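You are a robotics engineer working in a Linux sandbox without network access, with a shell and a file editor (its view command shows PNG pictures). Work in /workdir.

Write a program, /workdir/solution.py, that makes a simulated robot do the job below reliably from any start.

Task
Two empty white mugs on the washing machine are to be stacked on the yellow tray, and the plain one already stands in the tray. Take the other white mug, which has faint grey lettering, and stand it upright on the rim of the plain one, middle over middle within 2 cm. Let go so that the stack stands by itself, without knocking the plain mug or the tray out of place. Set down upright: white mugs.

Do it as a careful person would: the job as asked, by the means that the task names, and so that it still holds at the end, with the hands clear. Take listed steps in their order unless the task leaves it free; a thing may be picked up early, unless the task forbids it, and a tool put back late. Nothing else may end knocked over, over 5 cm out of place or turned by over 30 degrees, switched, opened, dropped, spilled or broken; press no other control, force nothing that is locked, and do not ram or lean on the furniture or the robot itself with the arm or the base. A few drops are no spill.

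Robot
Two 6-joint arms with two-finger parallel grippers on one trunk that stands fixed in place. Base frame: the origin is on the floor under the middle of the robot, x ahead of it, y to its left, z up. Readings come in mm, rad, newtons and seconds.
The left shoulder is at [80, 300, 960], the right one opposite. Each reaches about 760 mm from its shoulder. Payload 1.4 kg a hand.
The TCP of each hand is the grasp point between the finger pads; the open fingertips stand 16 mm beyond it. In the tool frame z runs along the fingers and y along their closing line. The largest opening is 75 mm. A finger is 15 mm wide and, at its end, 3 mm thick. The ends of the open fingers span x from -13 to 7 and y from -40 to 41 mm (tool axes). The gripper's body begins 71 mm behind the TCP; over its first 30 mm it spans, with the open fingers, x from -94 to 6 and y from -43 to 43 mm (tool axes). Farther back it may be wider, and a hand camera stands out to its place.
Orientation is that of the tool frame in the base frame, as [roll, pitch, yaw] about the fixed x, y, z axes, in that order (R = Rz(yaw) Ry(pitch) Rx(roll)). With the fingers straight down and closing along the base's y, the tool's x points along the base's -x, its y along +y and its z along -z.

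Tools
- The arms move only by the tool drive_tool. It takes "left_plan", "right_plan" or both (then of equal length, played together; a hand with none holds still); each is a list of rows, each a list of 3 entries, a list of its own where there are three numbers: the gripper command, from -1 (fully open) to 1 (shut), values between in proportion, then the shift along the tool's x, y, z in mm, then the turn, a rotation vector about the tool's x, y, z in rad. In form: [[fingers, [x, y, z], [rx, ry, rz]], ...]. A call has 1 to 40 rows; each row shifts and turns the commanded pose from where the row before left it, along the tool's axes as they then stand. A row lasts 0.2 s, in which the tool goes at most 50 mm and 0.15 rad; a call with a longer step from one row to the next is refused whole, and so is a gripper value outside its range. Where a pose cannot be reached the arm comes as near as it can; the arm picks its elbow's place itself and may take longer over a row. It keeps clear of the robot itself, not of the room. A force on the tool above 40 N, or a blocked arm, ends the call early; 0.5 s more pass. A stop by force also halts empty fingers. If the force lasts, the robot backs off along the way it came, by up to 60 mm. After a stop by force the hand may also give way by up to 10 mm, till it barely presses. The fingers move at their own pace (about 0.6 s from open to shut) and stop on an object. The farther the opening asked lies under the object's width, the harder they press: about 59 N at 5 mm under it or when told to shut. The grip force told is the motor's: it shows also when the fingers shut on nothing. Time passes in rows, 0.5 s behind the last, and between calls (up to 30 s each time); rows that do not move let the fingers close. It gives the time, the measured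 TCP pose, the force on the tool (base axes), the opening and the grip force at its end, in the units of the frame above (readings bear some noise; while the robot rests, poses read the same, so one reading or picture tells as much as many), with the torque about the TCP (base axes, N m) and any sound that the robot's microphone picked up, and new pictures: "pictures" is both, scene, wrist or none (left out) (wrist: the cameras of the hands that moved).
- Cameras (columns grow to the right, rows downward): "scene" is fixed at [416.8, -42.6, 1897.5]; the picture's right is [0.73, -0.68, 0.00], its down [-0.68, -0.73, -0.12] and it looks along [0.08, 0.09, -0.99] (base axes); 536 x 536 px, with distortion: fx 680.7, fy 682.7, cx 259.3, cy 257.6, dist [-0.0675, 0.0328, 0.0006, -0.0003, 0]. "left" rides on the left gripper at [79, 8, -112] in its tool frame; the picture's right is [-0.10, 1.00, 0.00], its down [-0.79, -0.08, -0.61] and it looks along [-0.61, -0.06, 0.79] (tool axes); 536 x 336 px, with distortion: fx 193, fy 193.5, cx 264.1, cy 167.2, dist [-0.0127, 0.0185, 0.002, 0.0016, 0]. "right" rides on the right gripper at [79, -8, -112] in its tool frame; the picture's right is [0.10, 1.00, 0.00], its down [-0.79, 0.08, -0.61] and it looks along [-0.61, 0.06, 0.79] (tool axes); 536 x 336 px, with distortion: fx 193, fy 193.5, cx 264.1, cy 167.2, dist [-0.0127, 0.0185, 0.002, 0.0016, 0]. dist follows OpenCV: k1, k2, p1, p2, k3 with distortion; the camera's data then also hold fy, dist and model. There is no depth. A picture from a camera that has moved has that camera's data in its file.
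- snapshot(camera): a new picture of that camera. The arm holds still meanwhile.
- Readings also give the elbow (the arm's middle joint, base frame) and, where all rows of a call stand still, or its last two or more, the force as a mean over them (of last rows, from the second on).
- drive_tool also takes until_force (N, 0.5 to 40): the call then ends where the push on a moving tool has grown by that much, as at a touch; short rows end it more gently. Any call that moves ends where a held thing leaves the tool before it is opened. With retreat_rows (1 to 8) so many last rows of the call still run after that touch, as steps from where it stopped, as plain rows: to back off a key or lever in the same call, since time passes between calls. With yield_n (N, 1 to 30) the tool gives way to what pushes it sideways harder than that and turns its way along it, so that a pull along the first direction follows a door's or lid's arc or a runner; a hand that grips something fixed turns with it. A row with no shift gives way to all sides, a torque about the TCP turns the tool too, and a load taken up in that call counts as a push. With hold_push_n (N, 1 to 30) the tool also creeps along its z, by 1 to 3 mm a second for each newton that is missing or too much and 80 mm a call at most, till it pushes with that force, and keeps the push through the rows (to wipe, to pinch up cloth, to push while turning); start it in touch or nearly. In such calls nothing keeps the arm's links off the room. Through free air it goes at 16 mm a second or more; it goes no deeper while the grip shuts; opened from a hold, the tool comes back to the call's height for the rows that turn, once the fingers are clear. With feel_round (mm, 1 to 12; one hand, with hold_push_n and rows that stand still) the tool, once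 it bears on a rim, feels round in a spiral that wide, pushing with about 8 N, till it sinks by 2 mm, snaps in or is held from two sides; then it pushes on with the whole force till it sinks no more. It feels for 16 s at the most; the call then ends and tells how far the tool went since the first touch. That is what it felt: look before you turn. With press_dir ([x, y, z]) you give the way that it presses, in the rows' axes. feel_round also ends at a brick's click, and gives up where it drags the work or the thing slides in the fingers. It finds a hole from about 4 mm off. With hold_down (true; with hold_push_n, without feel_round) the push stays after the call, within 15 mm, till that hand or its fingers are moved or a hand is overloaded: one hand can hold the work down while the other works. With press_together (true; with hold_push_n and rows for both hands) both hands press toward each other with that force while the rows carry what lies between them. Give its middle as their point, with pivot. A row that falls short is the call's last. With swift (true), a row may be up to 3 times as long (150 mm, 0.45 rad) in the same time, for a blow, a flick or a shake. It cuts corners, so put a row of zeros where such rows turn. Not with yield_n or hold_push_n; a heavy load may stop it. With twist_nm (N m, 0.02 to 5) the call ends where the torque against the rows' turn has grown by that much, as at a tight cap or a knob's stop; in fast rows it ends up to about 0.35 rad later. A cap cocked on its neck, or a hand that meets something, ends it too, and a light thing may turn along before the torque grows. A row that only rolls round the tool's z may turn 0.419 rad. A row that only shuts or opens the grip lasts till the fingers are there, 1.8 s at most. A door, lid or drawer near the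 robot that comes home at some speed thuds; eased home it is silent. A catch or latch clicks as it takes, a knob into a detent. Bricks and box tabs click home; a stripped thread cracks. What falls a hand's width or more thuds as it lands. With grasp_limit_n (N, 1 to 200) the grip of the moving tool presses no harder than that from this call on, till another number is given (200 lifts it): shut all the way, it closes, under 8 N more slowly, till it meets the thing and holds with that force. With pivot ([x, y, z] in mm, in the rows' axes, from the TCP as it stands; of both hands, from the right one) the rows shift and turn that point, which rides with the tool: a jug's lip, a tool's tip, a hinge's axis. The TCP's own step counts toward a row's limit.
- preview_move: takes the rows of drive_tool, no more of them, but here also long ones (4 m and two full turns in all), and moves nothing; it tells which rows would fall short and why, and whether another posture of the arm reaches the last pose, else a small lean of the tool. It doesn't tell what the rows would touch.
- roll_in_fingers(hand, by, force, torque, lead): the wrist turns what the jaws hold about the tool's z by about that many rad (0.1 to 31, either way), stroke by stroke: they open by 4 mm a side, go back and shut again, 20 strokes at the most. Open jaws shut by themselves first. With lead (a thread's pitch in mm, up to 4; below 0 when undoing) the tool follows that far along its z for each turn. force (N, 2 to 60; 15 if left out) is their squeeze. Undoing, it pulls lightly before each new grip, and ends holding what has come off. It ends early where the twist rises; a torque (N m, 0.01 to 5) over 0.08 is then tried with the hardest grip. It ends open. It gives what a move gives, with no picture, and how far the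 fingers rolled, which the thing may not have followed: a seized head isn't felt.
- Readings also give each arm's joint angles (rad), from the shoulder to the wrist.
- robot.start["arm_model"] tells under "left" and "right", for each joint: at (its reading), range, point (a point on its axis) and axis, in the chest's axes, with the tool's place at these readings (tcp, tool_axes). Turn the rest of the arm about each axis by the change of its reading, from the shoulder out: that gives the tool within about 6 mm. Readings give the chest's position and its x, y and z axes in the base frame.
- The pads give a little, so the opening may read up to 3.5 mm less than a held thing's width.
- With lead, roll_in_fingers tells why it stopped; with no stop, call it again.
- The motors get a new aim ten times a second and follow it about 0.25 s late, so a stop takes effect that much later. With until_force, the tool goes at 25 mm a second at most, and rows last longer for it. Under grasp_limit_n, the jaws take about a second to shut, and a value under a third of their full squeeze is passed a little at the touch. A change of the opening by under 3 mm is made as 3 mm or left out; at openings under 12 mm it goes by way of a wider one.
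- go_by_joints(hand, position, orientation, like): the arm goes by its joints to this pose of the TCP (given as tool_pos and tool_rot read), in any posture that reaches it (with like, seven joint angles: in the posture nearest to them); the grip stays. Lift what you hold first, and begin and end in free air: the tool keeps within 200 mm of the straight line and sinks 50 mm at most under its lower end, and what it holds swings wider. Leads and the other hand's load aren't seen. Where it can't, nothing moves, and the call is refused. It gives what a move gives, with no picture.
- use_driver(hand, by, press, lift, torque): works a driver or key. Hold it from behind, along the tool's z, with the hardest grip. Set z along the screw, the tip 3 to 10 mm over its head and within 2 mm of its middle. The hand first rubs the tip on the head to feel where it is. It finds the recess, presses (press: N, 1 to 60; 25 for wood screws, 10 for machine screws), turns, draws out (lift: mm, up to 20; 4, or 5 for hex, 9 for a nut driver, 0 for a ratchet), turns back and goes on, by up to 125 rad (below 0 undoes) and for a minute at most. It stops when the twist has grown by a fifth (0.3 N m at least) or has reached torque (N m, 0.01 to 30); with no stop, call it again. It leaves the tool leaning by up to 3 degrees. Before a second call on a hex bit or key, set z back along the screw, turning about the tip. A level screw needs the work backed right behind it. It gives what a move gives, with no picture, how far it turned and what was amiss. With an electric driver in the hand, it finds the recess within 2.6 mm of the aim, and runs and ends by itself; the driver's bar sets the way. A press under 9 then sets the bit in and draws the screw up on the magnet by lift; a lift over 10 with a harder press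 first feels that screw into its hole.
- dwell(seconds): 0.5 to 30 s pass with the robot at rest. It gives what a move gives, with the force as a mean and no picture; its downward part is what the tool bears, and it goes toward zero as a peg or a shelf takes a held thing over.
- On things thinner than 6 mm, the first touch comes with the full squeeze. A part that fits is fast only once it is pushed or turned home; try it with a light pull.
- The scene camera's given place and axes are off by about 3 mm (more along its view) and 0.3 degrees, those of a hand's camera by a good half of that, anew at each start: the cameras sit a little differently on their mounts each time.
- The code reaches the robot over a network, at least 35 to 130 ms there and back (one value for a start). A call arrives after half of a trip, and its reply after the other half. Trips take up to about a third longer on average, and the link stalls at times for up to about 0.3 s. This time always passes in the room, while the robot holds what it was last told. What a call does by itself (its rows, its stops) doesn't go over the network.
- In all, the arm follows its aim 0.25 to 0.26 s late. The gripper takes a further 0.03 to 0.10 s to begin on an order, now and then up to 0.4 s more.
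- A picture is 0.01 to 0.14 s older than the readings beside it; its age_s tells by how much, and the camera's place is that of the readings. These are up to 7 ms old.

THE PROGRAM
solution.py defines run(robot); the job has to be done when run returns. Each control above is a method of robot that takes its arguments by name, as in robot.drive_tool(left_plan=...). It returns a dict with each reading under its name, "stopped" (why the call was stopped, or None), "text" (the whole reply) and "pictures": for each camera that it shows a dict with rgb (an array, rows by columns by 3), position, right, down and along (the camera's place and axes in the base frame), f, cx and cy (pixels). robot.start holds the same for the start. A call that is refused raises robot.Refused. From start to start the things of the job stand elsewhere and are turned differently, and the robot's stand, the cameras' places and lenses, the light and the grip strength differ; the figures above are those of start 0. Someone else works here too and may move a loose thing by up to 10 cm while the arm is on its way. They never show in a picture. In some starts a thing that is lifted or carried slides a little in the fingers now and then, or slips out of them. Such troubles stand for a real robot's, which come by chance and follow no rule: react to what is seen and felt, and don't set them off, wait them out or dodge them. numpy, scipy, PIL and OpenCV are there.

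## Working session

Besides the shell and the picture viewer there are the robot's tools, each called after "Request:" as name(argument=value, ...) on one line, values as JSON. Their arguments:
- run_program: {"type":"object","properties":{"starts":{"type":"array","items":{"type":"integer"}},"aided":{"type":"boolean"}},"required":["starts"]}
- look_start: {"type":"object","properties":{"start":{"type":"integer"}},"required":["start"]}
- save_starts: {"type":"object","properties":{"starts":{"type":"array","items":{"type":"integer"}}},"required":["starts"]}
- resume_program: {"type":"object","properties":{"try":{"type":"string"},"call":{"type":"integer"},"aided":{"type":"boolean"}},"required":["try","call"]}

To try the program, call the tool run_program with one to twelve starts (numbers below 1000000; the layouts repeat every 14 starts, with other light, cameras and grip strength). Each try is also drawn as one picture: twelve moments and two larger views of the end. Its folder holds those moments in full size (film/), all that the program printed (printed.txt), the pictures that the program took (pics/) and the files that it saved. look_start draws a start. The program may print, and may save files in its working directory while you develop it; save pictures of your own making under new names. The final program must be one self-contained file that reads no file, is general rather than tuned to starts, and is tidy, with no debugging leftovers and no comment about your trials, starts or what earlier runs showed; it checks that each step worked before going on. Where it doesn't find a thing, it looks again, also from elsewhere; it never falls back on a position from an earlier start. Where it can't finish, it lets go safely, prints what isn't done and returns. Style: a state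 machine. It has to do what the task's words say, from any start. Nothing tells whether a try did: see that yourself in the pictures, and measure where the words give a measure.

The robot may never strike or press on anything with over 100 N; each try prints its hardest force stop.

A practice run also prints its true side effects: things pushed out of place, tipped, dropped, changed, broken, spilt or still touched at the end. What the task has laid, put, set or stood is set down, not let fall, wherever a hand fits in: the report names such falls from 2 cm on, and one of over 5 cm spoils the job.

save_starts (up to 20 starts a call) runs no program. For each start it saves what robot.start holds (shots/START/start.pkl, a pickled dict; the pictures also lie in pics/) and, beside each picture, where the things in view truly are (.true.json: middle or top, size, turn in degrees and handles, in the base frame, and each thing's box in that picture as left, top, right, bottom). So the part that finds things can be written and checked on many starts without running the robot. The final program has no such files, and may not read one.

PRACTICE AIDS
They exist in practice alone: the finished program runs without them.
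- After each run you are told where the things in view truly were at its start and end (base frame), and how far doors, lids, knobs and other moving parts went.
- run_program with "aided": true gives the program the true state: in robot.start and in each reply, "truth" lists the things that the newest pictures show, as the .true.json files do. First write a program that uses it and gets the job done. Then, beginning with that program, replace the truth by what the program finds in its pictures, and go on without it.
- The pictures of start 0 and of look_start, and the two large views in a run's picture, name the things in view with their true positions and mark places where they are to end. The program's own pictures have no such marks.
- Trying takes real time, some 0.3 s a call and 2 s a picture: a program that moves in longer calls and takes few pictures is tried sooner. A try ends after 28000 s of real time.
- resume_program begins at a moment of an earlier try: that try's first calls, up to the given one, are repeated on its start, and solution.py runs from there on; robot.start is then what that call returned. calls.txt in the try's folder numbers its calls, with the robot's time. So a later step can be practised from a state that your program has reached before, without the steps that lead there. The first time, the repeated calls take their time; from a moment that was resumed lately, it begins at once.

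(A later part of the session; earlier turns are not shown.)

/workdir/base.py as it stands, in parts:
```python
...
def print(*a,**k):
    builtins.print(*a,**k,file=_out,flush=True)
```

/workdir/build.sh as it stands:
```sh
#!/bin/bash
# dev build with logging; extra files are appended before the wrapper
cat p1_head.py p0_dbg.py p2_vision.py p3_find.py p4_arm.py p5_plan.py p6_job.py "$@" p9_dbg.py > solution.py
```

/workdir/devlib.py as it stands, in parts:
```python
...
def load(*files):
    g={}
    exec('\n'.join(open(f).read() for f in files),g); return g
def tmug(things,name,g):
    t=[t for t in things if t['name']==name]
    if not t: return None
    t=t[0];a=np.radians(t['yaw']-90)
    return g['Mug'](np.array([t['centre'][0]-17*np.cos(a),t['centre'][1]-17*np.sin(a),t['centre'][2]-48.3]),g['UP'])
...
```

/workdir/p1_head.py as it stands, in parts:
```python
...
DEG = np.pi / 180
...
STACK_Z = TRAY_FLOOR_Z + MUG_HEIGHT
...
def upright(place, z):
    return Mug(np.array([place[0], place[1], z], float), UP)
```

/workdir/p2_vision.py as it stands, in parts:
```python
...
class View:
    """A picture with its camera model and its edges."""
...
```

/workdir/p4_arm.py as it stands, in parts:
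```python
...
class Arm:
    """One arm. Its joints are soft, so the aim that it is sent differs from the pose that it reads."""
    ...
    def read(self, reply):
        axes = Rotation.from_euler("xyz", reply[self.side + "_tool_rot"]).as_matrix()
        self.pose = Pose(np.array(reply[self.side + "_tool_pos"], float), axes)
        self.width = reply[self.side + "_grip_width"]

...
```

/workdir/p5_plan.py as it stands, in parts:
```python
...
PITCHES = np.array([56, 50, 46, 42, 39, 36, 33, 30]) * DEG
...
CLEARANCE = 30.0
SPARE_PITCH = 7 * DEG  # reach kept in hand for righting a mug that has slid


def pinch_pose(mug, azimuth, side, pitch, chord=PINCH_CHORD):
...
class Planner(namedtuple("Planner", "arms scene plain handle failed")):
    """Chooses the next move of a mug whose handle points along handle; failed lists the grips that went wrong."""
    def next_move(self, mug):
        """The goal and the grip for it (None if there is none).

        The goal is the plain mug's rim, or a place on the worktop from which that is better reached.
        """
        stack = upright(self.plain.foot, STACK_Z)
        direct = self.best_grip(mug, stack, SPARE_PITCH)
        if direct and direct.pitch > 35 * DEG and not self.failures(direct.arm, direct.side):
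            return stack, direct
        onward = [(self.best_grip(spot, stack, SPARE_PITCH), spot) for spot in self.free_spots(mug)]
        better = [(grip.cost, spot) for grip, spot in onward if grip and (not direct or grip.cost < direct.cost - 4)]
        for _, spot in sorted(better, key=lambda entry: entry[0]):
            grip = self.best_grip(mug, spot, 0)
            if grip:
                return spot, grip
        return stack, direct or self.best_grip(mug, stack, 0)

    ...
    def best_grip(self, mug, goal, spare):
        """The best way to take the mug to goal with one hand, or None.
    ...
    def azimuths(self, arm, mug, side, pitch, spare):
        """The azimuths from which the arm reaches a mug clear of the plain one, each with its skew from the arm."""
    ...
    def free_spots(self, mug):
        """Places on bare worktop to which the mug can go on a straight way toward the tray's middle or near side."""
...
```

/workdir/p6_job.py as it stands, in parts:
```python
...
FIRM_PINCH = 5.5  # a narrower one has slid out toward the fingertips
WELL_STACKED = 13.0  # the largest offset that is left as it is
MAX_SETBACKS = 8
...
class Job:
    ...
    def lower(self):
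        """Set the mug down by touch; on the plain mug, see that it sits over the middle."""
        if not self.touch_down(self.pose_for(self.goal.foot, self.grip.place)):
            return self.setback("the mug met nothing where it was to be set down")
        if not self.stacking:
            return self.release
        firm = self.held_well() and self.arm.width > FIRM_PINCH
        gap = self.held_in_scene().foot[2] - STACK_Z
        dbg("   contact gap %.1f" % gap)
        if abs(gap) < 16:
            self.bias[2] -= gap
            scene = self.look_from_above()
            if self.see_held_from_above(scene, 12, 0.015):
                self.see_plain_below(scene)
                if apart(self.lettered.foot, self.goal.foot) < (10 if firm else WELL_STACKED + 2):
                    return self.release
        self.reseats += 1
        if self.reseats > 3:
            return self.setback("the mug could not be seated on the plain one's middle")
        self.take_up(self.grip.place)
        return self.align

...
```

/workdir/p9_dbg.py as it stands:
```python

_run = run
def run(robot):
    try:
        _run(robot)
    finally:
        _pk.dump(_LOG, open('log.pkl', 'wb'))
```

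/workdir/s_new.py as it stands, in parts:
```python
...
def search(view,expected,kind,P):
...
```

```bash
cd /workdir && cat p2_vision.py p3_find.py
```

```text
# ------------------------------------------------------------------ vision

ANY_EDGE, DARK_INSIDE, LIGHT_INSIDE = 0, 1, 2
CLEAR_MATCH = 0.52
GOOD_MATCH = 0.42
FAIR_MATCH = 0.36  # enough where a mug is just where it was expected
Outline = namedtuple("Outline", "points along kind weight")
Fit = namedtuple("Fit", "mug match seen")


class View:
    """A picture with its camera model and its edges."""

    DIRECTIONS = 24
    BORDER = 64

    def __init__(self, picture):
        self.rgb = np.asarray(picture["rgb"])
        self.height, self.width = self.rgb.shape[:2]
        self.eye = np.array(picture["position"], float)
        self.axes = np.array([picture[k] for k in ("right", "down", "along")], float).T
        self.focal = np.array([picture["f"], picture.get("fy", picture["f"])], float)
        self.centre = np.array([picture["cx"], picture["cy"]], float)
        self.dist = np.array(picture.get("dist", np.zeros(5)), float)
        self.hidden = np.zeros((self.height, self.width), np.uint8)

        smooth = cv2.GaussianBlur(self.rgb.astype(np.float32), (0, 0), 0.8)
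        light = smooth.mean(axis=2)
        self.white = np.percentile(light, 85)
        self.light = light / self.white
        self.smooth = smooth / self.white
        root = np.sqrt(self.smooth + 0.05)
        tones = np.dstack([root.mean(axis=2),
                           0.6 * (root[..., 0] - root[..., 1]),
                           0.6 * (root[..., :2].mean(axis=2) - root[..., 2])])
        self.gx = cv2.Sobel(tones, cv2.CV_32F, 1, 0, scale=0.125)
        self.gy = cv2.Sobel(tones, cv2.CV_32F, 0, 1, scale=0.125)
        self.energy = (self.gx ** 2 + self.gy ** 2).sum(axis=2)
        self.grain = max(2.5 * np.sqrt(np.percentile(self.energy, 30)), 0.004)
        self.maps = {}

    def project(self, points):
        local = (points - self.eye) @ self.axes
        depth = np.maximum(local[..., 2], 1.0)
        x, y = np.clip(local[..., 0] / depth, -4, 4), np.clip(local[..., 1] / depth, -4, 4)
        k1, k2, p1, p2, k3 = self.dist
        r2 = x * x + y * y
        gain = 1 + r2 * (k1 + r2 * (k2 + r2 * k3))
        bent = np.stack([x * gain + 2 * p1 * x * y + p2 * (r2 + 2 * x * x),
                         y * gain + p1 * (r2 + 2 * y * y) + 2 * p2 * x * y], axis=-1)
        return bent * self.focal + self.centre

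    def rays(self, pixels):
        matrix = np.diag([*self.focal, 1.0])
        matrix[:2, 2] = self.centre
        flat = cv2.undistortPoints(np.reshape(pixels, (-1, 1, 2)).astype(float), matrix, self.dist)[:, 0]
        return unit(np.c_[flat, np.ones(len(flat))] @ self.axes.T)

    def on_level(self, pixels, z):
        rays = self.rays(pixels)
        return self.eye + rays * ((z - self.eye[2]) / rays[:, 2:])

    def sample(self, image, pixels):
        spots = np.atleast_2d(pixels).astype(np.float32)
        grid = spots if spots.ndim == 3 else spots[None]
        values = cv2.remap(image, grid, None, cv2.INTER_LINEAR, borderMode=cv2.BORDER_REPLICATE)
        return values if spots.ndim == 3 else values[0]

    def shows(self, pixels):
        inside = np.all((pixels > 2) & (pixels < [self.width - 3, self.height - 3]), axis=-1)
        return inside & (self.sample(self.hidden, pixels) == 0)

    def without(self, solids):
        """The same view with convex solids (each a set of points) marked as hiding what is behind."""
        other = object.__new__(View)
        other.__dict__.update(self.__dict__, hidden=self.hidden.copy())
        for solid in solids:
            hull = cv2.convexHull(np.round(self.project(solid)).astype(np.int32))
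            cv2.fillConvexPoly(other.hidden, hull, 1)
        return other

    def response(self, kind, direction):
        """How much each pixel is like an edge of this kind and direction, 0 to 1, with a border."""
        if kind == LIGHT_INSIDE:
            kind, direction = DARK_INSIDE, (direction + self.DIRECTIONS // 2) % self.DIRECTIONS
        if kind == ANY_EDGE:
            direction %= self.DIRECTIONS // 2
        if (kind, direction) not in self.maps:
            cos, sin = heading(2 * np.pi * direction / self.DIRECTIONS)[:2].astype(np.float32)
            across = self.gx * cos + self.gy * sin
            power = (across ** 2).sum(axis=2)
            likeness = power / (power + 4 * (self.energy - power) + 2 * self.grain ** 2)
            if kind == DARK_INSIDE:
                likeness *= across[..., 0] > 0
            self.maps[kind, direction] = np.pad(likeness.astype(np.float32), self.BORDER)
        return self.maps[kind, direction]


def outline(mug, eye):
    """Points on the edges of a mug that a camera at eye sees, in the mug's own axes (x toward the eye)."""
    sight = eye - mug.foot
    height = sight @ mug.axis
    away = max(np.linalg.norm(sight - height * mug.axis), MUG_RADIUS + 0.5)
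    graze = np.arccos(MUG_RADIUS / away)
    parts = []

    def arc(radius, z, angles, kind, weight):
        cos, sin, zero = np.cos(angles), np.sin(angles), np.zeros(len(angles))
        parts.append((np.c_[radius * cos, radius * sin, zero + z], np.c_[-sin, cos, zero], zero + kind, zero + weight))

    ring = wrap(np.arange(40) * np.pi / 20)
    near = np.abs(ring) < graze
    look_down = (height - MUG_HEIGHT) / away
    if look_down > 0.05:
        arc(MUG_RADIUS, MUG_HEIGHT, ring[~near], ANY_EDGE, 1.0)
        arc(MUG_BORE, MUG_HEIGHT, ring[near], DARK_INSIDE, 1.0)
    else:
        arc(MUG_RADIUS, MUG_HEIGHT, ring[near], ANY_EDGE, 1.0)
    if look_down > 0.25:
        arc(MUG_BORE, MUG_HEIGHT, ring[~near], DARK_INSIDE, 0.5)
        share = (MUG_HEIGHT - MUG_FLOOR) / (height - MUG_FLOOR)
        at_rim = np.hypot(MUG_BORE * np.cos(ring) * (1 - share) + away * share, MUG_BORE * np.sin(ring) * (1 - share))
        arc(MUG_BORE, MUG_FLOOR, ring[at_rim < MUG_BORE - 3], DARK_INSIDE, 1.0)
    if height > 0:
        arc(MUG_RADIUS, 0.0, ring[near], ANY_EDGE, 1.0)
    count = int(18 * away / np.linalg.norm(sight))
    for sign in (1, -1):
        z = np.linspace(6, MUG_HEIGHT - 6, count)
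        edge = MUG_RADIUS * heading(sign * graze)
        parts.append((edge + np.outer(z, UP), np.tile(-sign * UP, (count, 1)), np.full(count, ANY_EDGE), np.ones(count)))
    points, along, kind, weight = (np.concatenate(column) for column in zip(*parts))
    return Outline(points, along, kind.astype(int), weight)


def facing(mug, eye):
    """The mug's frame with its x toward the eye."""
    side = unit(np.cross(mug.axis, eye - mug.foot) + 1e-9)
    return Pose(mug.foot, np.c_[np.cross(side, mug.axis), side, mug.axis])


def draw(view, mug, shape):
    """Pixels and outward normals of an outline."""
    frame = facing(mug, view.eye)
    pixels = view.project(frame.outward(shape.points))
    along = unit(view.project(frame.outward(shape.points + shape.along)) - pixels + 1e-9)
    return pixels, np.c_[-along[:, 1], along[:, 0]]


def slide_outline(view, mug, reach):
    """Slide the mug's outline over the picture by up to reach pixels: the best score and its shift."""
    shape = outline(mug, view.eye)
    pixels, normals = draw(view, mug, shape)
    shown = view.shows(pixels)
    directions = np.round(np.arctan2(normals[:, 1], normals[:, 0]) * View.DIRECTIONS / (2 * np.pi)).astype(int)
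    corners = np.round(pixels).astype(int) + View.BORDER - reach
    size = 2 * reach + 1
    total = np.zeros((size, size), np.float32)
    for i in np.flatnonzero(shown):
        x, y = corners[i]
        total += shape.weight[i] * view.response(shape.kind[i], directions[i] % View.DIRECTIONS)[y:y + size, x:x + size]
    y, x = np.unravel_index(np.argmax(total), total.shape)
    return total[y, x] / (shape.weight[shown].sum() + 10), np.array([x - reach, y - reach], float)


def nearest_edges(view, pixels, normals, kind, reach):
    """For each outline point the way along its normal to the likeliest edge, and how clear that edge is."""
    steps = np.arange(-reach - 0.5, reach + 0.6, 0.5)
    spots = pixels[:, None] + steps[None, :, None] * normals[:, None]
    gx, gy = view.sample(view.gx, spots), view.sample(view.gy, spots)
    across = gx * normals[:, 0, None, None] + gy * normals[:, 1, None, None]
    power = (across ** 2).sum(axis=2)
    aslant = np.maximum((gx ** 2 + gy ** 2).sum(axis=2) - power, 0)
    clear = power / (power + 4 * aslant + view.grain ** 2)
    clear *= (kind[:, None] == ANY_EDGE) | (across[..., 0] > 0)
    size = np.sqrt(power)
    before, here, after = size[:, :-2], size[:, 1:-1], size[:, 2:]
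    clear = clear[:, 1:-1] * ((here >= before) & (here > after))
    offsets = steps[1:-1] + 0.25 * (after - before) / np.maximum(2 * here - before - after, 1e-9) * (clear > 0)
    best = np.argmax(clear * np.exp(-(offsets / reach) ** 2), axis=1)
    rows = np.arange(len(pixels))
    return offsets[rows, best], clear[rows, best]


def refine(view, mug, expected, spread, lean):
    """Fit a mug's pose to the edges near its outline.

    It is drawn toward the expected pose, which is good to spread (mm along x, y, z) and lean (rad).
    """
    scale = np.array([*spread, lean, lean])
    for reach in (4, 3, 3, 2, 2, 2):
        shape = outline(mug, view.eye)
        pixels, normals = draw(view, mug, shape)
        shown = view.shows(pixels)
        offsets, clear = nearest_edges(view, pixels, normals, shape.kind, reach)
        cross = mug.cross_axes()

        def moved(by):
            return mug.nudged(by[:3], by[3:] @ cross)

        probes = np.array([0.2, 0.2, 0.2, 0.002, 0.002])
        slopes = np.array([((draw(view, moved(probe), shape)[0] - pixels) * normals).sum(axis=1)
                           for probe in np.diag(probes)]).T / probes
        pull = np.r_[expected.foot - mug.foot, cross @ expected.axis]
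        change = np.zeros(5)
        for _ in range(4):
            misses = (offsets - slopes @ change) / (0.35 * reach)
            weights = shown * shape.weight * clear / (1 + misses ** 2) ** 2
            change = np.linalg.solve(slopes.T @ (slopes * weights[:, None]) + np.diag(scale ** -2.0),
                                     slopes.T @ (weights * offsets) + pull / scale ** 2)
        mug = moved(change)
    agree = clear * np.exp(-((offsets - slopes @ change) / 1.2) ** 2)
    seen = (shape.weight * shown).sum()
    return Fit(mug, (agree * shape.weight * shown).sum() / (seen + 5), seen / shape.weight.sum())


def find_standing(view, z, middle, radius, spread=0.3, lean=0.002, least_match=GOOD_MATCH):
    """Mugs that stand at height z (good to spread and lean) within about radius of middle, the clearest first."""
    cell = 60.0
    steps = np.arange(-(radius // cell), radius // cell + 1) * cell
    found = []
    for dx in steps:
        for dy in steps:
            guess = upright(middle + np.array([dx, dy, 0]), z)
            waist = guess.foot + 0.5 * MUG_HEIGHT * UP
            reach = int(0.75 * cell * view.focal[0] / np.linalg.norm(waist - view.eye))
            score, shift = slide_outline(view, guess, min(reach, View.BORDER))
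            if score > 0.3:
                found.append((score, swung(view, guess, shift) if spread > 1 else
                              upright(view.on_level(view.project(waist) + shift, waist[2])[0], z)))
    fits = []
    for _, guess in sorted(found, key=lambda entry: -entry[0])[:14]:
        if all(apart(guess.foot, fit.mug.foot) > 4 for fit in fits):
            fits.append(refine(view, guess, guess, (20, 20, spread), lean))
    mugs = []
    for fit in sorted(fits, key=lambda fit: -fit.match):
        alone = all(apart(fit.mug.foot, other.foot) > 1.8 * MUG_RADIUS for other in mugs)
        if fit.match > least_match and alone and looks_like_mug(view, fit.mug):
            mugs.append(fit.mug)
    return mugs


def swung(view, mug, shift):
    """The mug turned about the camera so that its image moves by shift."""
    waist = mug.foot + 0.5 * MUG_HEIGHT * mug.axis
    return mug.turned(view.eye, turn_between(waist - view.eye, view.rays(view.project(waist) + shift)[0]))


def track(view, expected, reach, spread, lean, leans=(0.0,), depths=(0.0,)):
    """Fit a mug that lies within reach pixels of where it is expected, trying several leans and distances."""
    waist = expected.foot + 0.5 * MUG_HEIGHT * expected.axis
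    sight = unit(waist - view.eye)
    cross = expected.cross_axes()
    guesses = []
    for depth, lean_a, lean_b in product(depths, leans, leans):
        axis = unit(expected.axis + np.array([lean_a, lean_b]) @ cross)
        guess = Mug(waist + depth * sight - 0.5 * MUG_HEIGHT * axis, axis)
        score, shift = slide_outline(view, guess, reach)
        guesses.append((score, swung(view, guess, shift)))
    guesses.sort(key=lambda entry: -entry[0])
    fits = [refine(view, guess, expected, spread, lean) for _, guess in guesses[:5]]
    return max(fits, key=lambda fit: fit.match)


def track_near(view, guesses):
    """The mug in a hand camera's view, or None. It is expected at the first guess: elsewhere it has to match better."""
    expected = guesses[0]

    def merit(fit):
        surprise = max(np.linalg.norm(fit.mug.foot - expected.foot), np.linalg.norm(fit.mug.rim - expected.rim))
        return fit.match - (GOOD_MATCH - FAIR_MATCH) * np.clip(surprise / 8 - 1, 0, 1)

    best = track(view, expected, 8, (10, 10, 10), 0.06, (-0.035, 0, 0.035), (-8, 0, 8))
    for guess in guesses:
        if merit(best) > CLEAR_MATCH:
            break
        wide = track(view, guess, 26, (20, 20, 20), 0.12, (-0.07, 0, 0.07), np.linspace(-22, 22, 5))
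        best = max(best, wide, key=merit)
    dbg_fit("hand", best, expected)
    return best.mug if merit(best) > FAIR_MATCH else None


def looks_like_mug(view, mug):
    """Whether the rim is pale and, where the camera looks in deep enough, the inside much darker."""
    frame = facing(mug, view.eye)
    rim = view.project(frame.outward(0.5 * (MUG_RADIUS + MUG_BORE) * circle(24) + MUG_HEIGHT * UP))
    bore = view.project(frame.outward(box((20, 26), (-10, 0, 10), (MUG_HEIGHT,))))
    rim = rim[view.shows(rim)]
    if len(rim) < 6:
        return False
    pale = np.median(view.sample(view.light, rim))
    shallow = unit(view.eye - mug.rim)[2] < 0.85
    return pale > 0.42 and (shallow or view.sample(view.light, bore).min() < 0.65 * pale)


def tray_round(view, mug):
    """The share of a ring about the mug's foot that has the tray's colour."""
    red, green, blue = view.sample(view.smooth, view.project(mug.foot + 62 * circle(36))).T
    return np.mean((blue < 0.5 * green) & (green > 0.62 * red) & (green < 1.1 * red) & (red > 0.2))


def tone_against(view, mug):
    """The picture's colours, with the white of the mug's rim as 1."""
    rim = mug.rim + 0.5 * (MUG_RADIUS + MUG_BORE) * circle(36)
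    return view.smooth / np.median(view.sample(view.smooth, view.project(rim)), axis=0)


def handle_direction(view, mug):
    """The azimuth of a standing mug's handle: a white thing beside it with two parallel edges that soon end."""
    outward = circle(120)
    clear = view.without([mug_solid(mug, 1.0)])

    def edge(out, radius, z, side):
        pixels = view.project(mug.foot + np.outer(radius, out) + np.outer(z, mug.axis) + side * np.cross(UP, out))
        along = np.gradient(pixels, axis=0)
        normals = unit(np.c_[-along[:, 1], along[:, 0]] + 1e-9)
        offsets, clarity = nearest_edges(view, pixels, normals, np.full(len(z), ANY_EDGE), 2)
        return clarity * np.exp(-(offsets / 1.5) ** 2) * clear.shows(pixels)

    bow = np.linspace(-0.6, 1.25, 12)
    edges = []
    for out in outward:
        left, right = (edge(out, MUG_RADIUS + 4 + 29 * np.cos(bow), 50 + 33 * np.sin(bow), side) for side in (-5, 5))
        beyond = [edge(out, HANDLE_REACH + np.linspace(10, 26, 5), np.full(5, 66.0), side) for side in (-5, 5)]
        edges.append(np.sqrt((left + 0.05) * (right + 0.05)).mean() * (1 - np.mean(beyond)))
    edges = 2 * np.array(edges) + np.roll(edges, 1) + np.roll(edges, -1)

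    tone = tone_against(view, mug)
    white = (tone.min(axis=2) > 0.45) & (np.ptp(tone, axis=2) < 0.14 * tone.mean(axis=2))
    usable = cv2.erode(white.astype(np.uint8), np.ones((3, 3))) * (view.without([mug_solid(mug, 3.0)]).hidden == 0)
    gain = usable / np.sqrt(view.energy + (2 * view.grain) ** 2)
    gx, gy = view.gx[..., 0] * gain, view.gy[..., 0] * gain
    xx, xy, yy = (cv2.GaussianBlur(part.astype(np.float32), (0, 0), 3.0) for part in (gx * gx, gx * gy, gy * gy))
    corners = (xx + yy) / 2 - np.hypot((xx - yy) / 2, xy)
    corners = view.sample(corners, view.project(mug.foot + 62 * outward + 68 * mug.axis))
    return azimuth_of(outward[np.argmax(edges ** 2 * (corners + 1e-4))])


def mug_solid(mug, margin):
    ring = circle(24)[:, :2] @ mug.cross_axes() * (MUG_RADIUS + margin)
    return np.concatenate([mug.foot - margin * mug.axis + ring, mug.rim + margin * mug.axis + ring])
```

```bash
cd /workdir && cat > st.py <<'EOF'
import glob,re
for d in sorted(glob.glob('runs/0*')):
    try: L=open(d+'/out.txt').read().split('\n')
    except: 
        try:
            n=open(d+'/printed.txt').read().count('held thing left'); print(d[5:],'clean',n)
        except: pass
        continue
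    if int(d[5:8])<12: continue
    st=None;o=[];plan='';held='';w=''
    for l in L:
        l=re.sub(r'\s+',' ',l).strip()
        if l.startswith('STATE'):
            st=l[6:]
            if st=='lift': o.append('L(%s d%s w%s)'%(plan,held,w))
        elif l.startswith('plan'): plan=l.split('[')[-1].split()[0]
        elif l.startswith('held'): held=l.split('depth')[-1].strip()
        elif l.startswith('mv'):
            m=re.search(r' w ([\d.]+)',l); w=m.group(1)
            if 'held thing left' in l: o.append('**SLIP %s %s**'%(st,re.search(r'row \d+',l).group(0)))
    print(d[5:],' '.join(o))
EOF
python3 st.py | grep -E "SLIP|clean [1-9]|start(11|67|57|25|39|53)( |$)"
```

```text
012_start17 L(46. d15.7 w7.0) **SLIP lift row 8** L(46. d13.7 w6.8) **SLIP carry row 6**
014_start17 clean 1
015_start17 clean 1
019_start51 clean 1
019_start53 clean 0
021_start11 
022_start15 L(36. d7.6 w6.2) **SLIP carry row 9** L(50. d18.7 w7.0)
022_start8 L(39. d10.1 w7.6) **SLIP carry row 5** L(39. d8.2 w6.9) **SLIP carry row 3** L(39. d6.2 w6.6)
024_start57 L(56. d21.5 w5.2) L(56. d19.6 w4.4) L(42. d10.4 w6.8)
024_start59 L(42. d11.1 w7.1) **SLIP lift row 7** L(39. d6.6 w6.5)
024_start67 L(36. d7.7 w7.4) L(42. d10.4 w5.3)
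025_start57 L(42. d11.6 w7.2) **SLIP lift row 8** L(46. d13.9 w6.8)
025_start67 L(36. d3.2 w5.3) **SLIP lift row 8** L(36. d7.3 w6.0)
026_start11 L(36. d5.9 w6.5) **SLIP lift row 8** L(36. d7.5 w6.7) **SLIP lift row 8** L(36. d6.3 w6.3) L(36. d4.2 w6.1)
026_start67 L(36. d7.2 w7.1) L(36. d7.7 w7.1)
```

```bash
cd /workdir && python3 st.py | python3 -c "
import sys,re,collections
C=collections.defaultdict(lambda:[0,0])
for l in sys.stdin:
    if l.startswith(('020','021','023')): pass
    for m in re.finditer(r'L\((\S+) d(\S+) w(\S+)\)( \*\*SLIP)?',l):
        C[m.group(1)][0]+=1; C[m.group(1)][1]+=bool(m.group(4))
print(sorted(C.items()))
"; python3 st.py | cut -c1-200
```

```text
[('30.', [1, 0]), ('33.', [3, 0]), ('36.', [11, 4]), ('39.', [6, 2]), ('42.', [7, 2]), ('46.', [9, 2]), ('50.', [20, 0]), ('56.', [14, 0])]
002_start12 clean 0
003_start3 clean 0
012_start17 L(46. d15.7 w7.0) **SLIP lift row 8** L(46. d13.7 w6.8) **SLIP carry row 6**
012_start18 L(46. d11.7 w6.4)
012_start19 L(50. d17.4 w6.8) L(46. d15.8 w7.0) L(46. d16.9 w7.5) L(46. d14.4 w6.5) L(46. d14.4 w6.0)
012_start21 L(50. d16.4 w6.2)
012_start23 L(50. d16.8 w6.7) L(50. d16.2 w6.4)
012_start24 
013_start19 clean 0
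014_start17 clean 1
015_start17 clean 1
016_start23 L(50. d16.2 w6.4)
017_start23 L(50. d15.7 w6.7) L(50. d17.4 w7.0)
018_start23 L(50. d18.7 w7.2) L(50. d15.4 w5.8)
019_start42 clean 0
019_start43 clean 0
019_start44 clean 0
019_start45 clean 0
019_start46 clean 0
019_start47 clean 0
019_start48 clean 0
019_start49 clean 0
019_start50 clean 0
019_start51 clean 1
019_start52 clean 0
019_start53 clean 0
020_start42 L(33. d5.6 w6.5)
021_start0 
021_start1 
021_start11 
021_start19 
021_start27 
021_start4 
021_start8 
022_start15 L(36. d7.6 w6.2) **SLIP carry row 9** L(50. d18.7 w7.0)
022_start4 L(56. d19.1 w5.9)
022_start8 L(39. d10.1 w7.6) **SLIP carry row 5** L(39. d8.2 w6.9) **SLIP carry row 3** L(39. d6.2 w6.6)
023_start17 L(42. d11.4 w7.4)
023_start23 L(50. d17.5 w7.0) L(50. d17.1 w7.0) L(50. d18.9 w7.0)
023_start6 L(56. d20.5 w5.2) L(56. d19.1 w4.8) L(56. d20.2 w5.2)
024_start54 L(50. d18.3 w6.5)
024_start55 L(50. d17.4 w7.0)
024_start56 L(33. d5.0 w6.5)
024_start57 L(56. d21.5 w5.2) L(56. d19.6 w4.4) L(42. d10.4 w6.8)
024_start58 L(30. d5.9 w7.3)
024_start59 L(42. d11.1 w7.1) **SLIP lift row 7** L(39. d6.6 w6.5)
024_start60 L(50. d15.1 w6.4)
024_start61 L(36. d6.8 w6.8)
024_start62 L(56. d19.9 w6.4) L(42. d10.8 w6.8)
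024_start64 L(42. d10.5 w6.7)
024_start67 L(36. d7.7 w7.4) L(42. d10.4 w5.3)
024_start70 L(33. d7.8 w7.0)
025_start57 L(42. d11.6 w7.2) **SLIP lift row 8** L(46. d13.9 w6.8)
025_start58 L(56. d21.3 w5.2) L(50. d18.1 w5.9)
025_start67 L(36. d3.2 w5.3) **SLIP lift row 8** L(36. d7.3 w6.0)
025_start72 L(56. d20.4 w5.3) L(56. d19.5 w6.3)
026_start11 L(36. d5.9 w6.5) **SLIP lift row 8** L(36. d7.5 w6.7) **SLIP lift row 8** L(36. d6.3 w6.3) L(36. d4.2 w6.1)
026_start13 L(50. d16.5 w6.6) L(56. d20.2 w6.3) L(46. d12.9 w6.3)
026_start4 L(56. d19.5 w6.1) L(56. d22.4 w6.8)
026_start58 L(56. d19.8 w5.2) L(50. d18.4 w5.9) L(50. d15.9 w5.9)
026_start67 L(36. d7.2 w7.1) L(36. d7.7 w7.1)
026_start8 L(39. d4.4 w6.3) L(39. d7.9 w6.9)
```

```bash
cd /workdir && cat > st2.py <<'EOF'
import glob,re
for d in sorted(glob.glob('runs/0*')):
    try: L=open(d+'/out.txt').read().split('\n')
    except: continue
    if int(d[5:8])<22: continue
    st=None;o=[];plan='';w=''
    for l in L:
        l=re.sub(r'\s+',' ',l).strip()
        if l.startswith('STATE'):
            st=l[6:]
            if st=='pinch': o.append('\n    %s:'%plan)
        elif l.startswith('plan'): plan=l.split('[')[-1].split()[0]
        elif l.startswith('held'):
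            lean=re.findall(r'\[([^\]]*)\]',l)[1].split()
            o.append('%s%.0f/%.0f/%s'%(st[0],float(l.split('depth')[-1]),float(lean[0]),w))
        elif l.startswith('mv'):
            m=re.search(r' w ([\d.]+)',l); w=m.group(1)
            if 'held thing left' in l: o.append('**SLIP %s %s**'%(st,re.search(r'row \d+',l).group(0)))
    print(d[5:],' '.join(o))
EOF
python3 st2.py | cut -c1-150
```

```text
022_start15 
    36.: p8/-1/6.2 l8/-0/6.2 c7/-0/6.2 **SLIP carry row 9** 
    50.: p19/-0/7.0 l19/-1/7.0 c19/-1/7.0 a19/-1/7.0 a19/-2/7.0 l19/-2/6.8
022_start4 
    56.: p19/0/5.9 l18/-0/5.7 c18/-1/5.7 a19/-1/5.7 a18/0/5.7 l19/-0/5.7
022_start8 
    39.: p10/0/7.6 l11/-3/6.9 **SLIP carry row 5** 
    39.: p8/2/6.9 l8/3/6.9 **SLIP carry row 3** 
    39.: 
    39.: p6/0/6.6 l6/0/6.6 c6/-4/5.9 a6/-4/5.9 a6/-4/5.9 l3/-9/4.6 a3/-9/4.6 a4/-10/4.6 l4/-10/4.6
023_start17 
    42.: p11/0/7.4 l15/-0/7.2
023_start23 
    50.: p18/-1/7.0 l18/-3/7.0 
    50.: p17/-1/7.0 l17/-3/6.7 
    50.: p19/-1/7.0 l19/-2/7.0
023_start6 
    56.: p20/0/5.2 l21/-1/5.2 
    56.: p19/0/4.8 l19/-1/4.8 
    56.: p20/1/5.2 l20/-0/5.2
024_start54 
    50.: p18/-0/6.5 l19/-2/6.5 c18/-1/6.5 a18/-2/6.5 a18/-2/6.5 a18/-1/6.5 l18/-0/6.5
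024_start55 
    50.: p17/-0/7.0 l17/-1/6.6 c17/-0/6.6 a18/-2/6.6 a18/-2/6.6 l17/-1/6.6
024_start56 
    33.: p5/-1/6.5 l5/-1/6.5 c6/-2/6.5 a6/-1/6.5 a6/-1/6.5 l6/-1/6.5
024_start57 
    56.: p22/0/5.2 
    56.: p20/-1/4.4 l20/-2/4.4 a20/-2/4.4 a21/-2/4.4 
    42.: p10/-1/6.8 l10/-1/6.8 c10/-1/6.8 a11/-2/6.8 a14/-1/6.8 l9/-0/6.4
024_start58 
    30.: p6/-0/7.3 l6/-0/7.3 c6/-2/7.0 a6/-2/7.0 a6/-2/7.0 l6/-3/7.0
024_start59 
    42.: p11/0/7.1 **SLIP lift row 7** 
    39.: p7/1/6.5 l5/-5/5.4 c5/-5/5.4 a4/-4/5.4 a4/-4/5.4 l4/-4/5.4
024_start60 
    50.: p15/0/6.4 l14/-0/6.4 c14/-1/6.4 a14/-0/6.4 a14/-0/6.4 l14/-0/6.4
024_start61 
    36.: p7/0/6.8 l7/-1/6.8 c4/1/6.2 a5/-3/6.2 a5/-2/6.2 l4/-0/6.2
024_start62 
    56.: p20/0/6.4 l20/-1/6.4 a20/-1/6.4 a20/-1/6.4 
    42.: p11/0/6.8 l11/-0/6.8 c14/-0/6.8 a11/-1/6.8 a11/0/6.8 l14/-1/6.8
024_start64 
    42.: p10/1/6.7 l10/-1/6.7 c11/-1/6.7 a11/-0/6.7 a10/0/6.7 a10/-0/6.7 l10/0/6.7
024_start67 
    36.: p8/-1/7.4 l9/-3/6.7 c8/-3/6.7 a4/-8/5.3 a4/-9/5.3 l1/-13/5.1 a2/-14/5.1 a2/-15/5.1 a2/-15/5.1 l-2/-17/4.6 a-6/-19/3.9 a-7/-20/3.9 
    42.: p10/-1/5.3 l10/-1/5.3 c10/-1/5.3 a14/-1/5.3 a11/-1/5.3 l10/-1/5.3
024_start70 
    33.: p8/-1/7.0 l8/-1/7.0 c8/-1/7.0 a9/-2/7.0 a8/-1/7.0 l8/-1/7.0
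025_start57 
    42.: p12/-1/7.2 **SLIP lift row 8** 
    46.: p14/-0/6.8 l13/-1/6.8 c13/-0/6.8 a13/-0/6.8 a14/-0/6.8 l13/-1/6.8
025_start58 
    56.: p21/-0/5.2 l21/-2/5.2 a21/-1/5.2 a17/-2/4.2 
    50.: p18/-0/5.9 l19/-1/5.9 c16/-3/5.2 a17/-6/4.5 a17/-7/4.5 l17/-7/4.5
025_start67 
    36.: 
    36.: p3/-1/5.3 **SLIP lift row 8** 
    36.: p7/-1/6.0 l7/-1/6.0 c7/-1/6.0 a8/-2/6.0 a8/-1/6.0 l7/-1/6.0
025_start72 
    56.: p20/-0/5.3 l20/-1/5.3 a20/-2/5.3 a20/-1/5.3 
    56.: p20/1/6.3 l19/0/6.3 c19/0/6.3 a20/-1/6.3 a20/-1/6.3 l20/-0/6.3
026_start11 
    36.: p6/-1/6.5 **SLIP lift row 8** 
    36.: p8/-1/6.7 **SLIP lift row 8** 
    36.: p6/-0/6.3 l6/-0/6.3 c6/-0/6.3 a7/-3/6.3 a7/-3/6.3 l6/-0/6.3 a8/-3/6.3 a7/-3/6.3 l7/-1/6.3 a7/-3/6.3 a6/-1/6.3 l7/-1/6.3 a7/-3/6.3 a6/-1/6.3 
    36.: 
    36.: p4/-1/6.1 l6/-3/6.1 c2/-3/5.5 a2/-3/5.5 a2/-3/5.5 l2/-3/5.5
026_start13 
    50.: p16/-0/6.6 l16/-2/6.6 c17/-2/6.6 a17/-5/5.9 a17/-5/5.9 l16/-3/5.9 a15/-4/5.9 a16/-5/5.9 l16/-3/5.9 a15/-7/5.9 a14/-6/5.9 l15/-5/5.9 a15/-9/5.
    56.: p20/0/6.3 l21/-1/6.3 a21/-1/6.3 a21/-1/6.3 
    46.: p13/-1/6.3 l12/-1/6.3 c13/-1/6.3 a13/-1/6.3 a13/-1/6.3 l13/-1/6.3
026_start4 
    56.: p20/-0/6.1 l19/-1/6.1 c18/-4/5.9 a16/-6/5.7 a16/-6/5.7 l16/-6/5.7 a16/-6/5.7 a17/-6/5.7 l17/-6/5.5 a16/-6/5.5 a17/-6/5.5 l17/-5/5.5 a10/-8/5.
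    56.: p22/-0/6.8 l9/-2/5.3 c8/-2/5.1 a9/-1/5.1 a9/-2/5.1 l9/-1/5.1
026_start58 
    56.: p20/-0/5.2 l20/-2/5.2 a18/-2/4.5 a18/-2/4.5 
    50.: p18/-1/5.9 l18/-0/5.9 c19/-2/5.9 a18/-2/5.9 a18/-2/5.9 l19/-2/5.9 a19/-2/5.9 a18/-2/5.9 l19/-2/5.9 a19/-2/5.9 a18/-2/5.9 l19/-2/5.9 a19/-2/5.
    50.: p16/0/5.9 l18/-1/5.9 c17/-2/5.9 a17/-4/4.9 a18/-5/4.9 l18/-5/4.9
026_start67 
    36.: p7/-2/7.1 l7/-5/6.2 c9/-4/6.2 a8/-5/6.2 a8/-5/6.2 l8/-4/6.2 a7/-5/6.2 a10/-5/6.2 l7/-3/6.2 a8/-5/6.2 a8/-4/6.2 a9/-4/6.2 a7/-4/6.2 l7/-2/6.2 
    36.: p8/-1/7.1 l8/-2/6.7 c9/-4/6.7 a6/-7/6.2 a5/-7/6.2 l6/-7/6.2
026_start8 
    39.: 
    39.: p4/1/6.3 l5/-1/6.3 c5/-0/6.3 a5/-1/6.3 a5/-1/6.3 l5/-1/6.3 a5/-1/6.3 a5/-1/6.3 l5/-1/6.3 a5/-1/6.3 a6/-2/6.3 l5/-1/6.3 a5/-1/6.3 
    39.: p8/2/6.9 l9/-1/6.9 c8/2/6.9 a8/0/6.9 a8/0/6.9 l8/2/6.9
```

```bash
cd /workdir && ls shots | head -50 | tr '\n' ' '; cat devlib.py; cat t12.py | head -60; cat t13.py | head -40; cat t14.py | head -40
```

```text
0 1 10 11 12 13 14 15 16 17 18 19 2 20 21 22 23 24 25 26 27 28 29 3 30 31 32 33 34 35 36 37 38 39 4 5 6 7 8 9 import pickle,json,cv2,numpy as np,glob,time
from mont import mont
np.set_printoptions(precision=1,suppress=True,linewidth=200)
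def load(*files):
    g={}
    exec('\n'.join(open(f).read() for f in files),g); return g
def tmug(things,name,g):
    t=[t for t in things if t['name']==name]
    if not t: return None
    t=t[0];a=np.radians(t['yaw']-90)
    return g['Mug'](np.array([t['centre'][0]-17*np.cos(a),t['centre'][1]-17*np.sin(a),t['centre'][2]-48.3]),g['UP'])
def overlay(g,view,mugs,z=4,size=None,flip=False):
    im=cv2.resize(view.rgb[:,:,::-1],None,fx=z,fy=z,interpolation=cv2.INTER_CUBIC)
    h=cv2.resize(view.hidden,None,fx=z,fy=z,interpolation=cv2.INTER_NEAREST)>0
    im[h]=(im[h]*0.75+[50,0,0]).astype(np.uint8)
    P=[]
    for m,col in zip(mugs,[(0,255,0),(0,0,255),(255,255,0),(255,0,255)]):
        sh=g['outline'](m,view.eye);px,n=g['draw'](view,m,sh);P.append(px)
        for p,nn in zip(px,n):
            q=(p+.5)*z-.5
            cv2.circle(im,(int(q[0]),int(q[1])),1 if z<4 else 2,col,-1)
    if size:
        c=(P[0].min(0)+P[0].max(0))/2*z
        im=cv2.getRectSubPix(im,(size[0]*z,size[1]*z),tuple(map(float,c)))
    return im[::-1,::-1].copy() if flip else im
from devlib import *
g=load('p1_head.py','p2_vision.py','p3_find.py');FF=[];g['dbg_fit']=lambda t,f,e:FF.append(f);globals().update(g)
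ims=[]
for d,i in (('011_start25',8),('009_start1',1),('020_start42',3)):
    e=pickle.load(open('runs/%s/log.pkl'%d,'rb'))[i];v=View(e['pic']);E=Mug(*e['fits'][0][2]);T=Mug(*e['fits'][-1][1]);P=Pose(*e['arms'][e['cam']][0])
    G=[E.turned(P.place,turn(a*DEG*P.axes[:,1])) for a in (0,-9,9,-18,18)] if d[:3]=='011' else [swung(v,E,np.array(s)) for s in product((0,-46,46),repeat=2)]
    m=track_near(v,G);print(d,e['state'],'old',T.foot-E.foot,T.rim-E.rim,'%.2f'%e['fits'][-1][3],'new',m.foot-E.foot,m.rim-E.rim,'%.2f'%FF[-1].match)
    ims.append(overlay(g,v,[m,T],2,(260,260),True))
mont(ims,3,'m1.png')
# compare versions of track_near on logged hand pictures
import sys
from devlib import *
from multiprocessing import Pool
cv2.setNumThreads(1)
g=load('p1_head.py','p2_vision.py','p3_find.py');g['dbg_fit']=lambda *a:None;globals().update(g)
old=g['track_near']
def make(pen,stop):
  def new(view, guesses):
    expected = guesses[0]
    def merit(fit):
        surprise = max(np.linalg.norm(fit.mug.foot - expected.foot), np.linalg.norm(fit.mug.rim - expected.rim))
        return fit.match - pen * np.clip(surprise / 8 - 1, 0, 1)
    best = track(view, expected, 8, (10, 10, 10), 0.06, (-0.035, 0, 0.035), (-8, 0, 8))
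    for guess in guesses:
        if merit(best) > stop: break
        best = max(best, track(view, guess, 26, (20, 20, 20), 0.12, (-0.07, 0, 0.07), np.linspace(-22, 22, 5)), key=merit)
    return best.mug if merit(best) > FAIR_MATCH else None
  return new
V={'old':old,'a':make(.06,.52),'b':make(.06,.58)}
S=[]
for d in sorted(glob.glob('runs/009*')+glob.glob('runs/010*')+glob.glob('runs/011*')+glob.glob('runs/02*')):
    if not glob.glob(d+'/log.pkl'): continue
    for i,e in enumerate(pickle.load(open(d+'/log.pkl','rb'))):
        if e['cam']!='scene' and e['fits'] and e['fits'][-1][3]>.43 and (d[5:],i)!=('020_start42',3): S.append((d,i,e))
def one(k):
    d,i,e=S[k];rng=np.random.default_rng(k)
    v=View(e['pic']);T=Mug(*e['fits'][-1][1]);P=Pose(*e['arms'][e['cam']][0]);out=[]
    kind='stand' if e['state']=='approach' else 'strad' if e['state']=='straddle' else 'held'
    for big in (0,1):
        if not big: E=Mug(*e['fits'][-1][2])
        elif kind=='stand':
            c=P.place-rng.uniform(150,300)*P.axes[:,2];R=turn(unit(rng.normal(size=3))*rng.uniform(6,11)*DEG)
            E=T.carried(Pose(c-R@c+rng.normal(0,5,3),R))
        elif kind=='strad':
            c=P.place-rng.uniform(150,300)*P.axes[:,2];R=turn(unit(rng.normal(size=3))*rng.uniform(0,3)*DEG)
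            E=T.carried(Pose(c-R@c+rng.normal(0,3,3),R))
        else:
            c=P.place;R=turn(P.axes@(np.array([0,1,0])*rng.choice([-1,1])*rng.uniform(4,22)+rng.normal(0,2,3))*DEG)
            E=T.carried(Pose(c-R@c+rng.normal(0,2,3),R))
from devlib import *
import kin
from multiprocessing import Pool
cv2.setNumThreads(1)
g=load('p1_head.py','p2_vision.py','p3_find.py','p4_arm.py');g['dbg_fit']=lambda *a:None;globals().update(g)
st=pickle.load(open('shots/0/start.pkl','rb'));A=kin.Arm(st,'left')
for p,pi in (((370,200,1155),60),((330,230,1100),55),((330,220,1120),55),((330,220,1130),50),((310,220,1100),60)):
    p=np.array(p,float);q,e=A.ik(p,slanted(azimuth_of(np.array([580,0,0])-p),pi*DEG));print(p,pi,np.round(q,2).tolist(),round(e,1))
S=[]
for d in sorted(glob.glob('runs/021*')):
    L=pickle.load(open(d+'/log.pkl','rb'))
    for c in('left','right'):
        h=[e for e in L if e['cam']==c]
        if h: S.append((d,h[0],L[0]['truth']))
def one(k):
    d,e,tr=S[k];v=View(e['pic']);out=[];t=time.process_time()
    T=[tmug(tr,n,g) for n in('wrapped mug blank','plain mug')]
    for dz in(-45,-15,15,45):
        for m in find_standing(v,WORKTOP_Z+dz,np.array([520.,0,0]),300,20,0.08):
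            f=refine(v,m,m,(20,20,20),.08)
            k=np.argmin([apart(m.foot,x.foot) for x in T])
            out.append('   dz %d %s match %.2f seen %.2f tilt %.0f nearest %d d %s tray %.2f'%(dz,m.foot,f.match,f.seen,m.tilt/DEG,k,m.foot-T[k].foot,tray_round(v,m)))
    return '%s %s %.1fs\n'%(d,e['cam'],time.process_time()-t)+'\n'.join(out)
with Pool(2) as p: print('\n'.join(p.map(one,range(len(S)))))
```

```bash
cd /workdir && cat > t15.py <<'EOF'
# planned pitches per layout
import sys
from devlib import *
from multiprocessing import Pool
cv2.setNumThreads(1)
g=load('p1_head.py','p2_vision.py','p3_find.py','p4_arm.py','p5_plan.py');g['dbg_fit']=lambda *a:None;globals().update(g)
class R: pass
def one(s):
    r=R();r.start=pickle.load(open('shots/%d/start.pkl'%s,'rb'))
    tr=json.load(open(glob.glob('shots/%d/**/*scene*.true.json'%s,recursive=True)[0]))
    tr=tr['things'] if isinstance(tr,dict) else tr
    arms=[Arm(r,'left'),Arm(r,'right')];sc=View(r.start['pictures']['scene'])
    m,p=tmug(tr,'wrapped mug blank',g),tmug(tr,'plain mug',g)
    if m is None or p is None: return '%d hidden'%s
    m=upright(m.foot,850);p=upright(p.foot,854)
    P=Planner(arms,sc,p,0.0,[]);stack=upright(p.foot,STACK_Z)
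    o='%2d mug %s plain %s '%(s,m.foot[:2],p.foot[:2])
    for spare in (7,4,0):
        d=P.best_grip(m,stack,spare*DEG)
        ub=max((pi for a in arms for sd in(1,-1) for pi in PITCHES if list(P.azimuths(a,stack,sd,pi,spare*DEG))),default=0)
        on=[(P.best_grip(sp,stack,spare*DEG),sp) for sp in P.free_spots(m)];on=[x for x in on if x[0]]
        b=min(on,key=lambda x:x[0].cost,default=None)
        f=b and P.best_grip(m,b[1],0)
        o+=' | sp%d ub %.0f direct %s via %s'%(spare,ub/DEG,d and '%.0f'%(d.pitch/DEG),b and '%.0f>%.0f'%(f.pitch/DEG if f else 0,b[0].pitch/DEG))
    return o
with Pool(2) as p: print('\n'.join(p.map(one,range(14))))
EOF
time python3 t15.py
```

```text
 0 mug [565. -97.] plain [600. 130.]  | sp7 ub 36 direct 36 via None | sp4 ub 39 direct 39 via None | sp0 ub 42 direct 39 via None
 1 mug [ 467. -225.] plain [500.  80.]  | sp7 ub 50 direct 33 via 56>50 | sp4 ub 50 direct 33 via 56>50 | sp0 ub 56 direct 39 via 56>50
 2 mug [ 545. -200.] plain [500. 130.]  | sp7 ub 56 direct None via 56>56 | sp4 ub 56 direct None via 56>56 | sp0 ub 56 direct 30 via 56>56
 3 mug [574. -67.] plain [550. 130.]  | sp7 ub 46 direct 42 via None | sp4 ub 46 direct 42 via None | sp0 ub 50 direct 42 via None
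 4 mug [ 382. -141.] plain [500. 130.]  | sp7 ub 56 direct 56 via 56>56 | sp4 ub 56 direct 56 via 56>56 | sp0 ub 56 direct 56 via 56>56
 5 mug [ 463. -152.] plain [500. 130.]  | sp7 ub 56 direct 46 via 56>56 | sp4 ub 56 direct 46 via 56>56 | sp0 ub 56 direct 46 via 56>56
 6 mug [ 518. -192.] plain [500. 130.]  | sp7 ub 56 direct 30 via 56>50 | sp4 ub 56 direct 30 via 56>56 | sp0 ub 56 direct 33 via 56>56
 7 mug [ 363. -169.] plain [500.  80.]  | sp7 ub 50 direct 50 via 56>50 | sp4 ub 50 direct 50 via 56>50 | sp0 ub 56 direct 56 via 56>56
 8 mug [ 529. -137.] plain [550.  80.]  | sp7 ub 42 direct 39 via None | sp4 ub 42 direct 39 via None | sp0 ub 46 direct 39 via None
 9 mug [525. -67.] plain [500. 130.]  | sp7 ub 56 direct 50 via None | sp4 ub 56 direct 50 via None | sp0 ub 56 direct 50 via None
10 mug [ 448.  -190.3] plain [550.  80.]  | sp7 ub 42 direct 39 via 56>39 | sp4 ub 42 direct 42 via 56>42 | sp0 ub 46 direct 42 via 56>46
11 mug [555. -87.] plain [600. 180.]  | sp7 ub 36 direct 33 via 56>33 | sp4 ub 39 direct 39 via 56>39 | sp0 ub 42 direct 42 via 56>42
12 mug [491. -48.] plain [500. 130.]  | sp7 ub 56 direct 56 via None | sp4 ub 56 direct 56 via None | sp0 ub 56 direct 56 via None
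13 mug [ 402. -178.] plain [500.  80.]  | sp7 ub 50 direct 50 via 56>50 | sp4 ub 50 direct 50 via 56>50 | sp0 ub 56 direct 50 via 56>56
real	0m37.079s
user	1m9.548s
sys	0m0.351s
```

```bash
cd /workdir && for d in 022_start15 022_start8 012_start17; do echo $d; grep -B4 -A7 "held thing left.*measured one *$" runs/$d/out.txt | grep -E "mv|pic|STATE" | cut -c1-170; done; ls runs/022_start8; cat runs/019_start51/calls.txt | head -30
```

```text
022_start15
022_start8
   pic 11 left  wrapp [430 -151 877] yaw 0 tilt 1 plain [550 80 854] yaw 0 tilt 0
STATE carry
   mv l 50.4 [ 442.3 -143.6 1107.6] lag [ 0.1  0.4 37.9] [0.1 0.2 0.5] F [1.7 0.8 0.4] w 0.0 slack 14 stopped in row 5 (left hand): the held thing left the tool; the comm
STATE withdraw
   mv l 54.2 [ 311.6  330.9 1009.2] lag [-1.7 -0.7 -4.1] [-0.   1.3  0. ] F [-0.2 -0.4  0.9] w 44.2 slack 158  
STATE survey
   pic 12 scene  wrapp [451 -125 850] yaw 9 tilt 0 plain [550 80 854] yaw 0 tilt 0
STATE plan
   pic 18 left  wrapp [448 -124 877] yaw 15 tilt 2 plain [550 80 854] yaw 0 tilt 0
STATE carry
   mv l 74.9 [ 454.  -114.8 1078.8] lag [-4.4 -2.1 63.1] [ 1.4 -2.6  0.2] F [-1.8  0.3 -1. ] w 0.0 slack 34 stopped in row 3 (left hand): the held thing left the tool; th
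STATE withdraw
   mv l 78.5 [ 312.6  329.3 1008.2] lag [-2.5  1.  -3.1] [-0.2  0.8 -0.2] F [ 1.5 -1.3  0.8] w 43.6 slack 158  
STATE survey
   pic 19 scene  wrapp [456 -110 850] yaw 13 tilt 0 plain [550 80 854] yaw 0 tilt 0
STATE plan
012_start17
   pic 8 left  wrapp [480 -70 851] yaw 0 tilt 1 plain [550 130 854] yaw 0 tilt 0
STATE lift
   mv l 43.7 [ 503.3  -48.4 1002.9] lag [ 3.8 -5.3 17.1] [-0.6 -2.5 -0.5] F [-5.5  0.4 -2.7] w 0.0 slack 58 stopped in row 8 (left hand): the held thing left the tool; th
STATE withdraw
   mv l 45.5 [ 464.6  -19.1 1015.4] lag [-1.4 -0.7  7.5] [ 0.  -1.1  0.1] F [4.5 1.  0.4] w 0.0 slack 90  
   mv l 48.4 [ 313.1  327.5 1011.3] lag [-4.3  2.   1.3] [ 0.1  0.2 -0.1] F [ 1.1 -0.3  1.5] w 43.8 slack 156  
STATE survey
   pic 9 scene  wrapp [488 -51 850] yaw 0 tilt 0 plain [550 130 854] yaw 0 tilt 0
calls.txt
film
film.png
log.pkl
out.txt
pics
printed.txt
solution.py
1 1.8 s drive_tool
2 3.5 s drive_tool
3 3.5 s snapshot
4 8.5 s drive_tool
5 8.5 s snapshot
6 13.9 s drive_tool
7 14.0 s snapshot
8 18.9 s drive_tool
9 18.9 s snapshot
10 20.8 s drive_tool
11 21.8 s drive_tool
12 21.8 s snapshot
13 24.0 s drive_tool
14 24.1 s snapshot
15 25.9 s drive_tool
16 27.0 s drive_tool
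17 28.2 s drive_tool
18 29.3 s drive_tool
19 30.3 s drive_tool
20 31.2 s drive_tool
21 31.2 s snapshot
22 33.7 s drive_tool
23 33.7 s snapshot
24 36.3 s drive_tool
25 37.9 s drive_tool
26 41.2 s drive_tool
27 41.2 s snapshot
28 46.0 s drive_tool
29 46.0 s snapshot
30 47.9 s drive_tool
```

```bash
cd /workdir && cp p5_plan.py bak/p5_v5.py && cp p6_job.py bak/p6_v5.py && python3 - <<'EOF'
s=open('p5_plan.py').read()
s=s.replace("SPARE_PITCH = 7 * DEG  # reach kept in hand for righting a mug that has slid\n","SPARE_PITCH = 7 * DEG  # reach kept in hand for righting a mug that has slid\nSTEEP_PITCH = 48 * DEG  # from here on the fingers lie deep on the wall\n")
s=s.replace("direct.pitch > 35 * DEG and","direct.pitch > STEEP_PITCH and")
s=s.replace("""            if grip:
                return spot, grip""","""            if grip and (not direct or grip.pitch >= direct.pitch):
                return spot, grip""")
open('p5_plan.py','w').write(s)
s=open('p6_job.py').read()
s=s.replace("WELL_STACKED = 13.0","WELL_STACKED = 15.0").replace("(10 if firm else WELL_STACKED + 2)","(10 if firm else WELL_STACKED)")
open('p6_job.py','w').write(s)
EOF
diff bak/p5_v5.py p5_plan.py; diff bak/p6_v5.py p6_job.py; ./build.sh
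```

```text
11a12
> STEEP_PITCH = 48 * DEG  # from here on the fingers lie deep on the wall
34c35
<         if direct and direct.pitch > 35 * DEG and not self.failures(direct.arm, direct.side):
---
>         if direct and direct.pitch > STEEP_PITCH and not self.failures(direct.arm, direct.side):
40c41
<             if grip:
---
>             if grip and (not direct or grip.pitch >= direct.pitch):
8c8
< WELL_STACKED = 13.0  # the largest offset that is left as it is
---
> WELL_STACKED = 15.0  # the largest offset that is left as it is
408c408
<                 if apart(self.lettered.foot, self.goal.foot) < (10 if firm else WELL_STACKED + 2):
---
>                 if apart(self.lettered.foot, self.goal.foot) < (10 if firm else WELL_STACKED):
```

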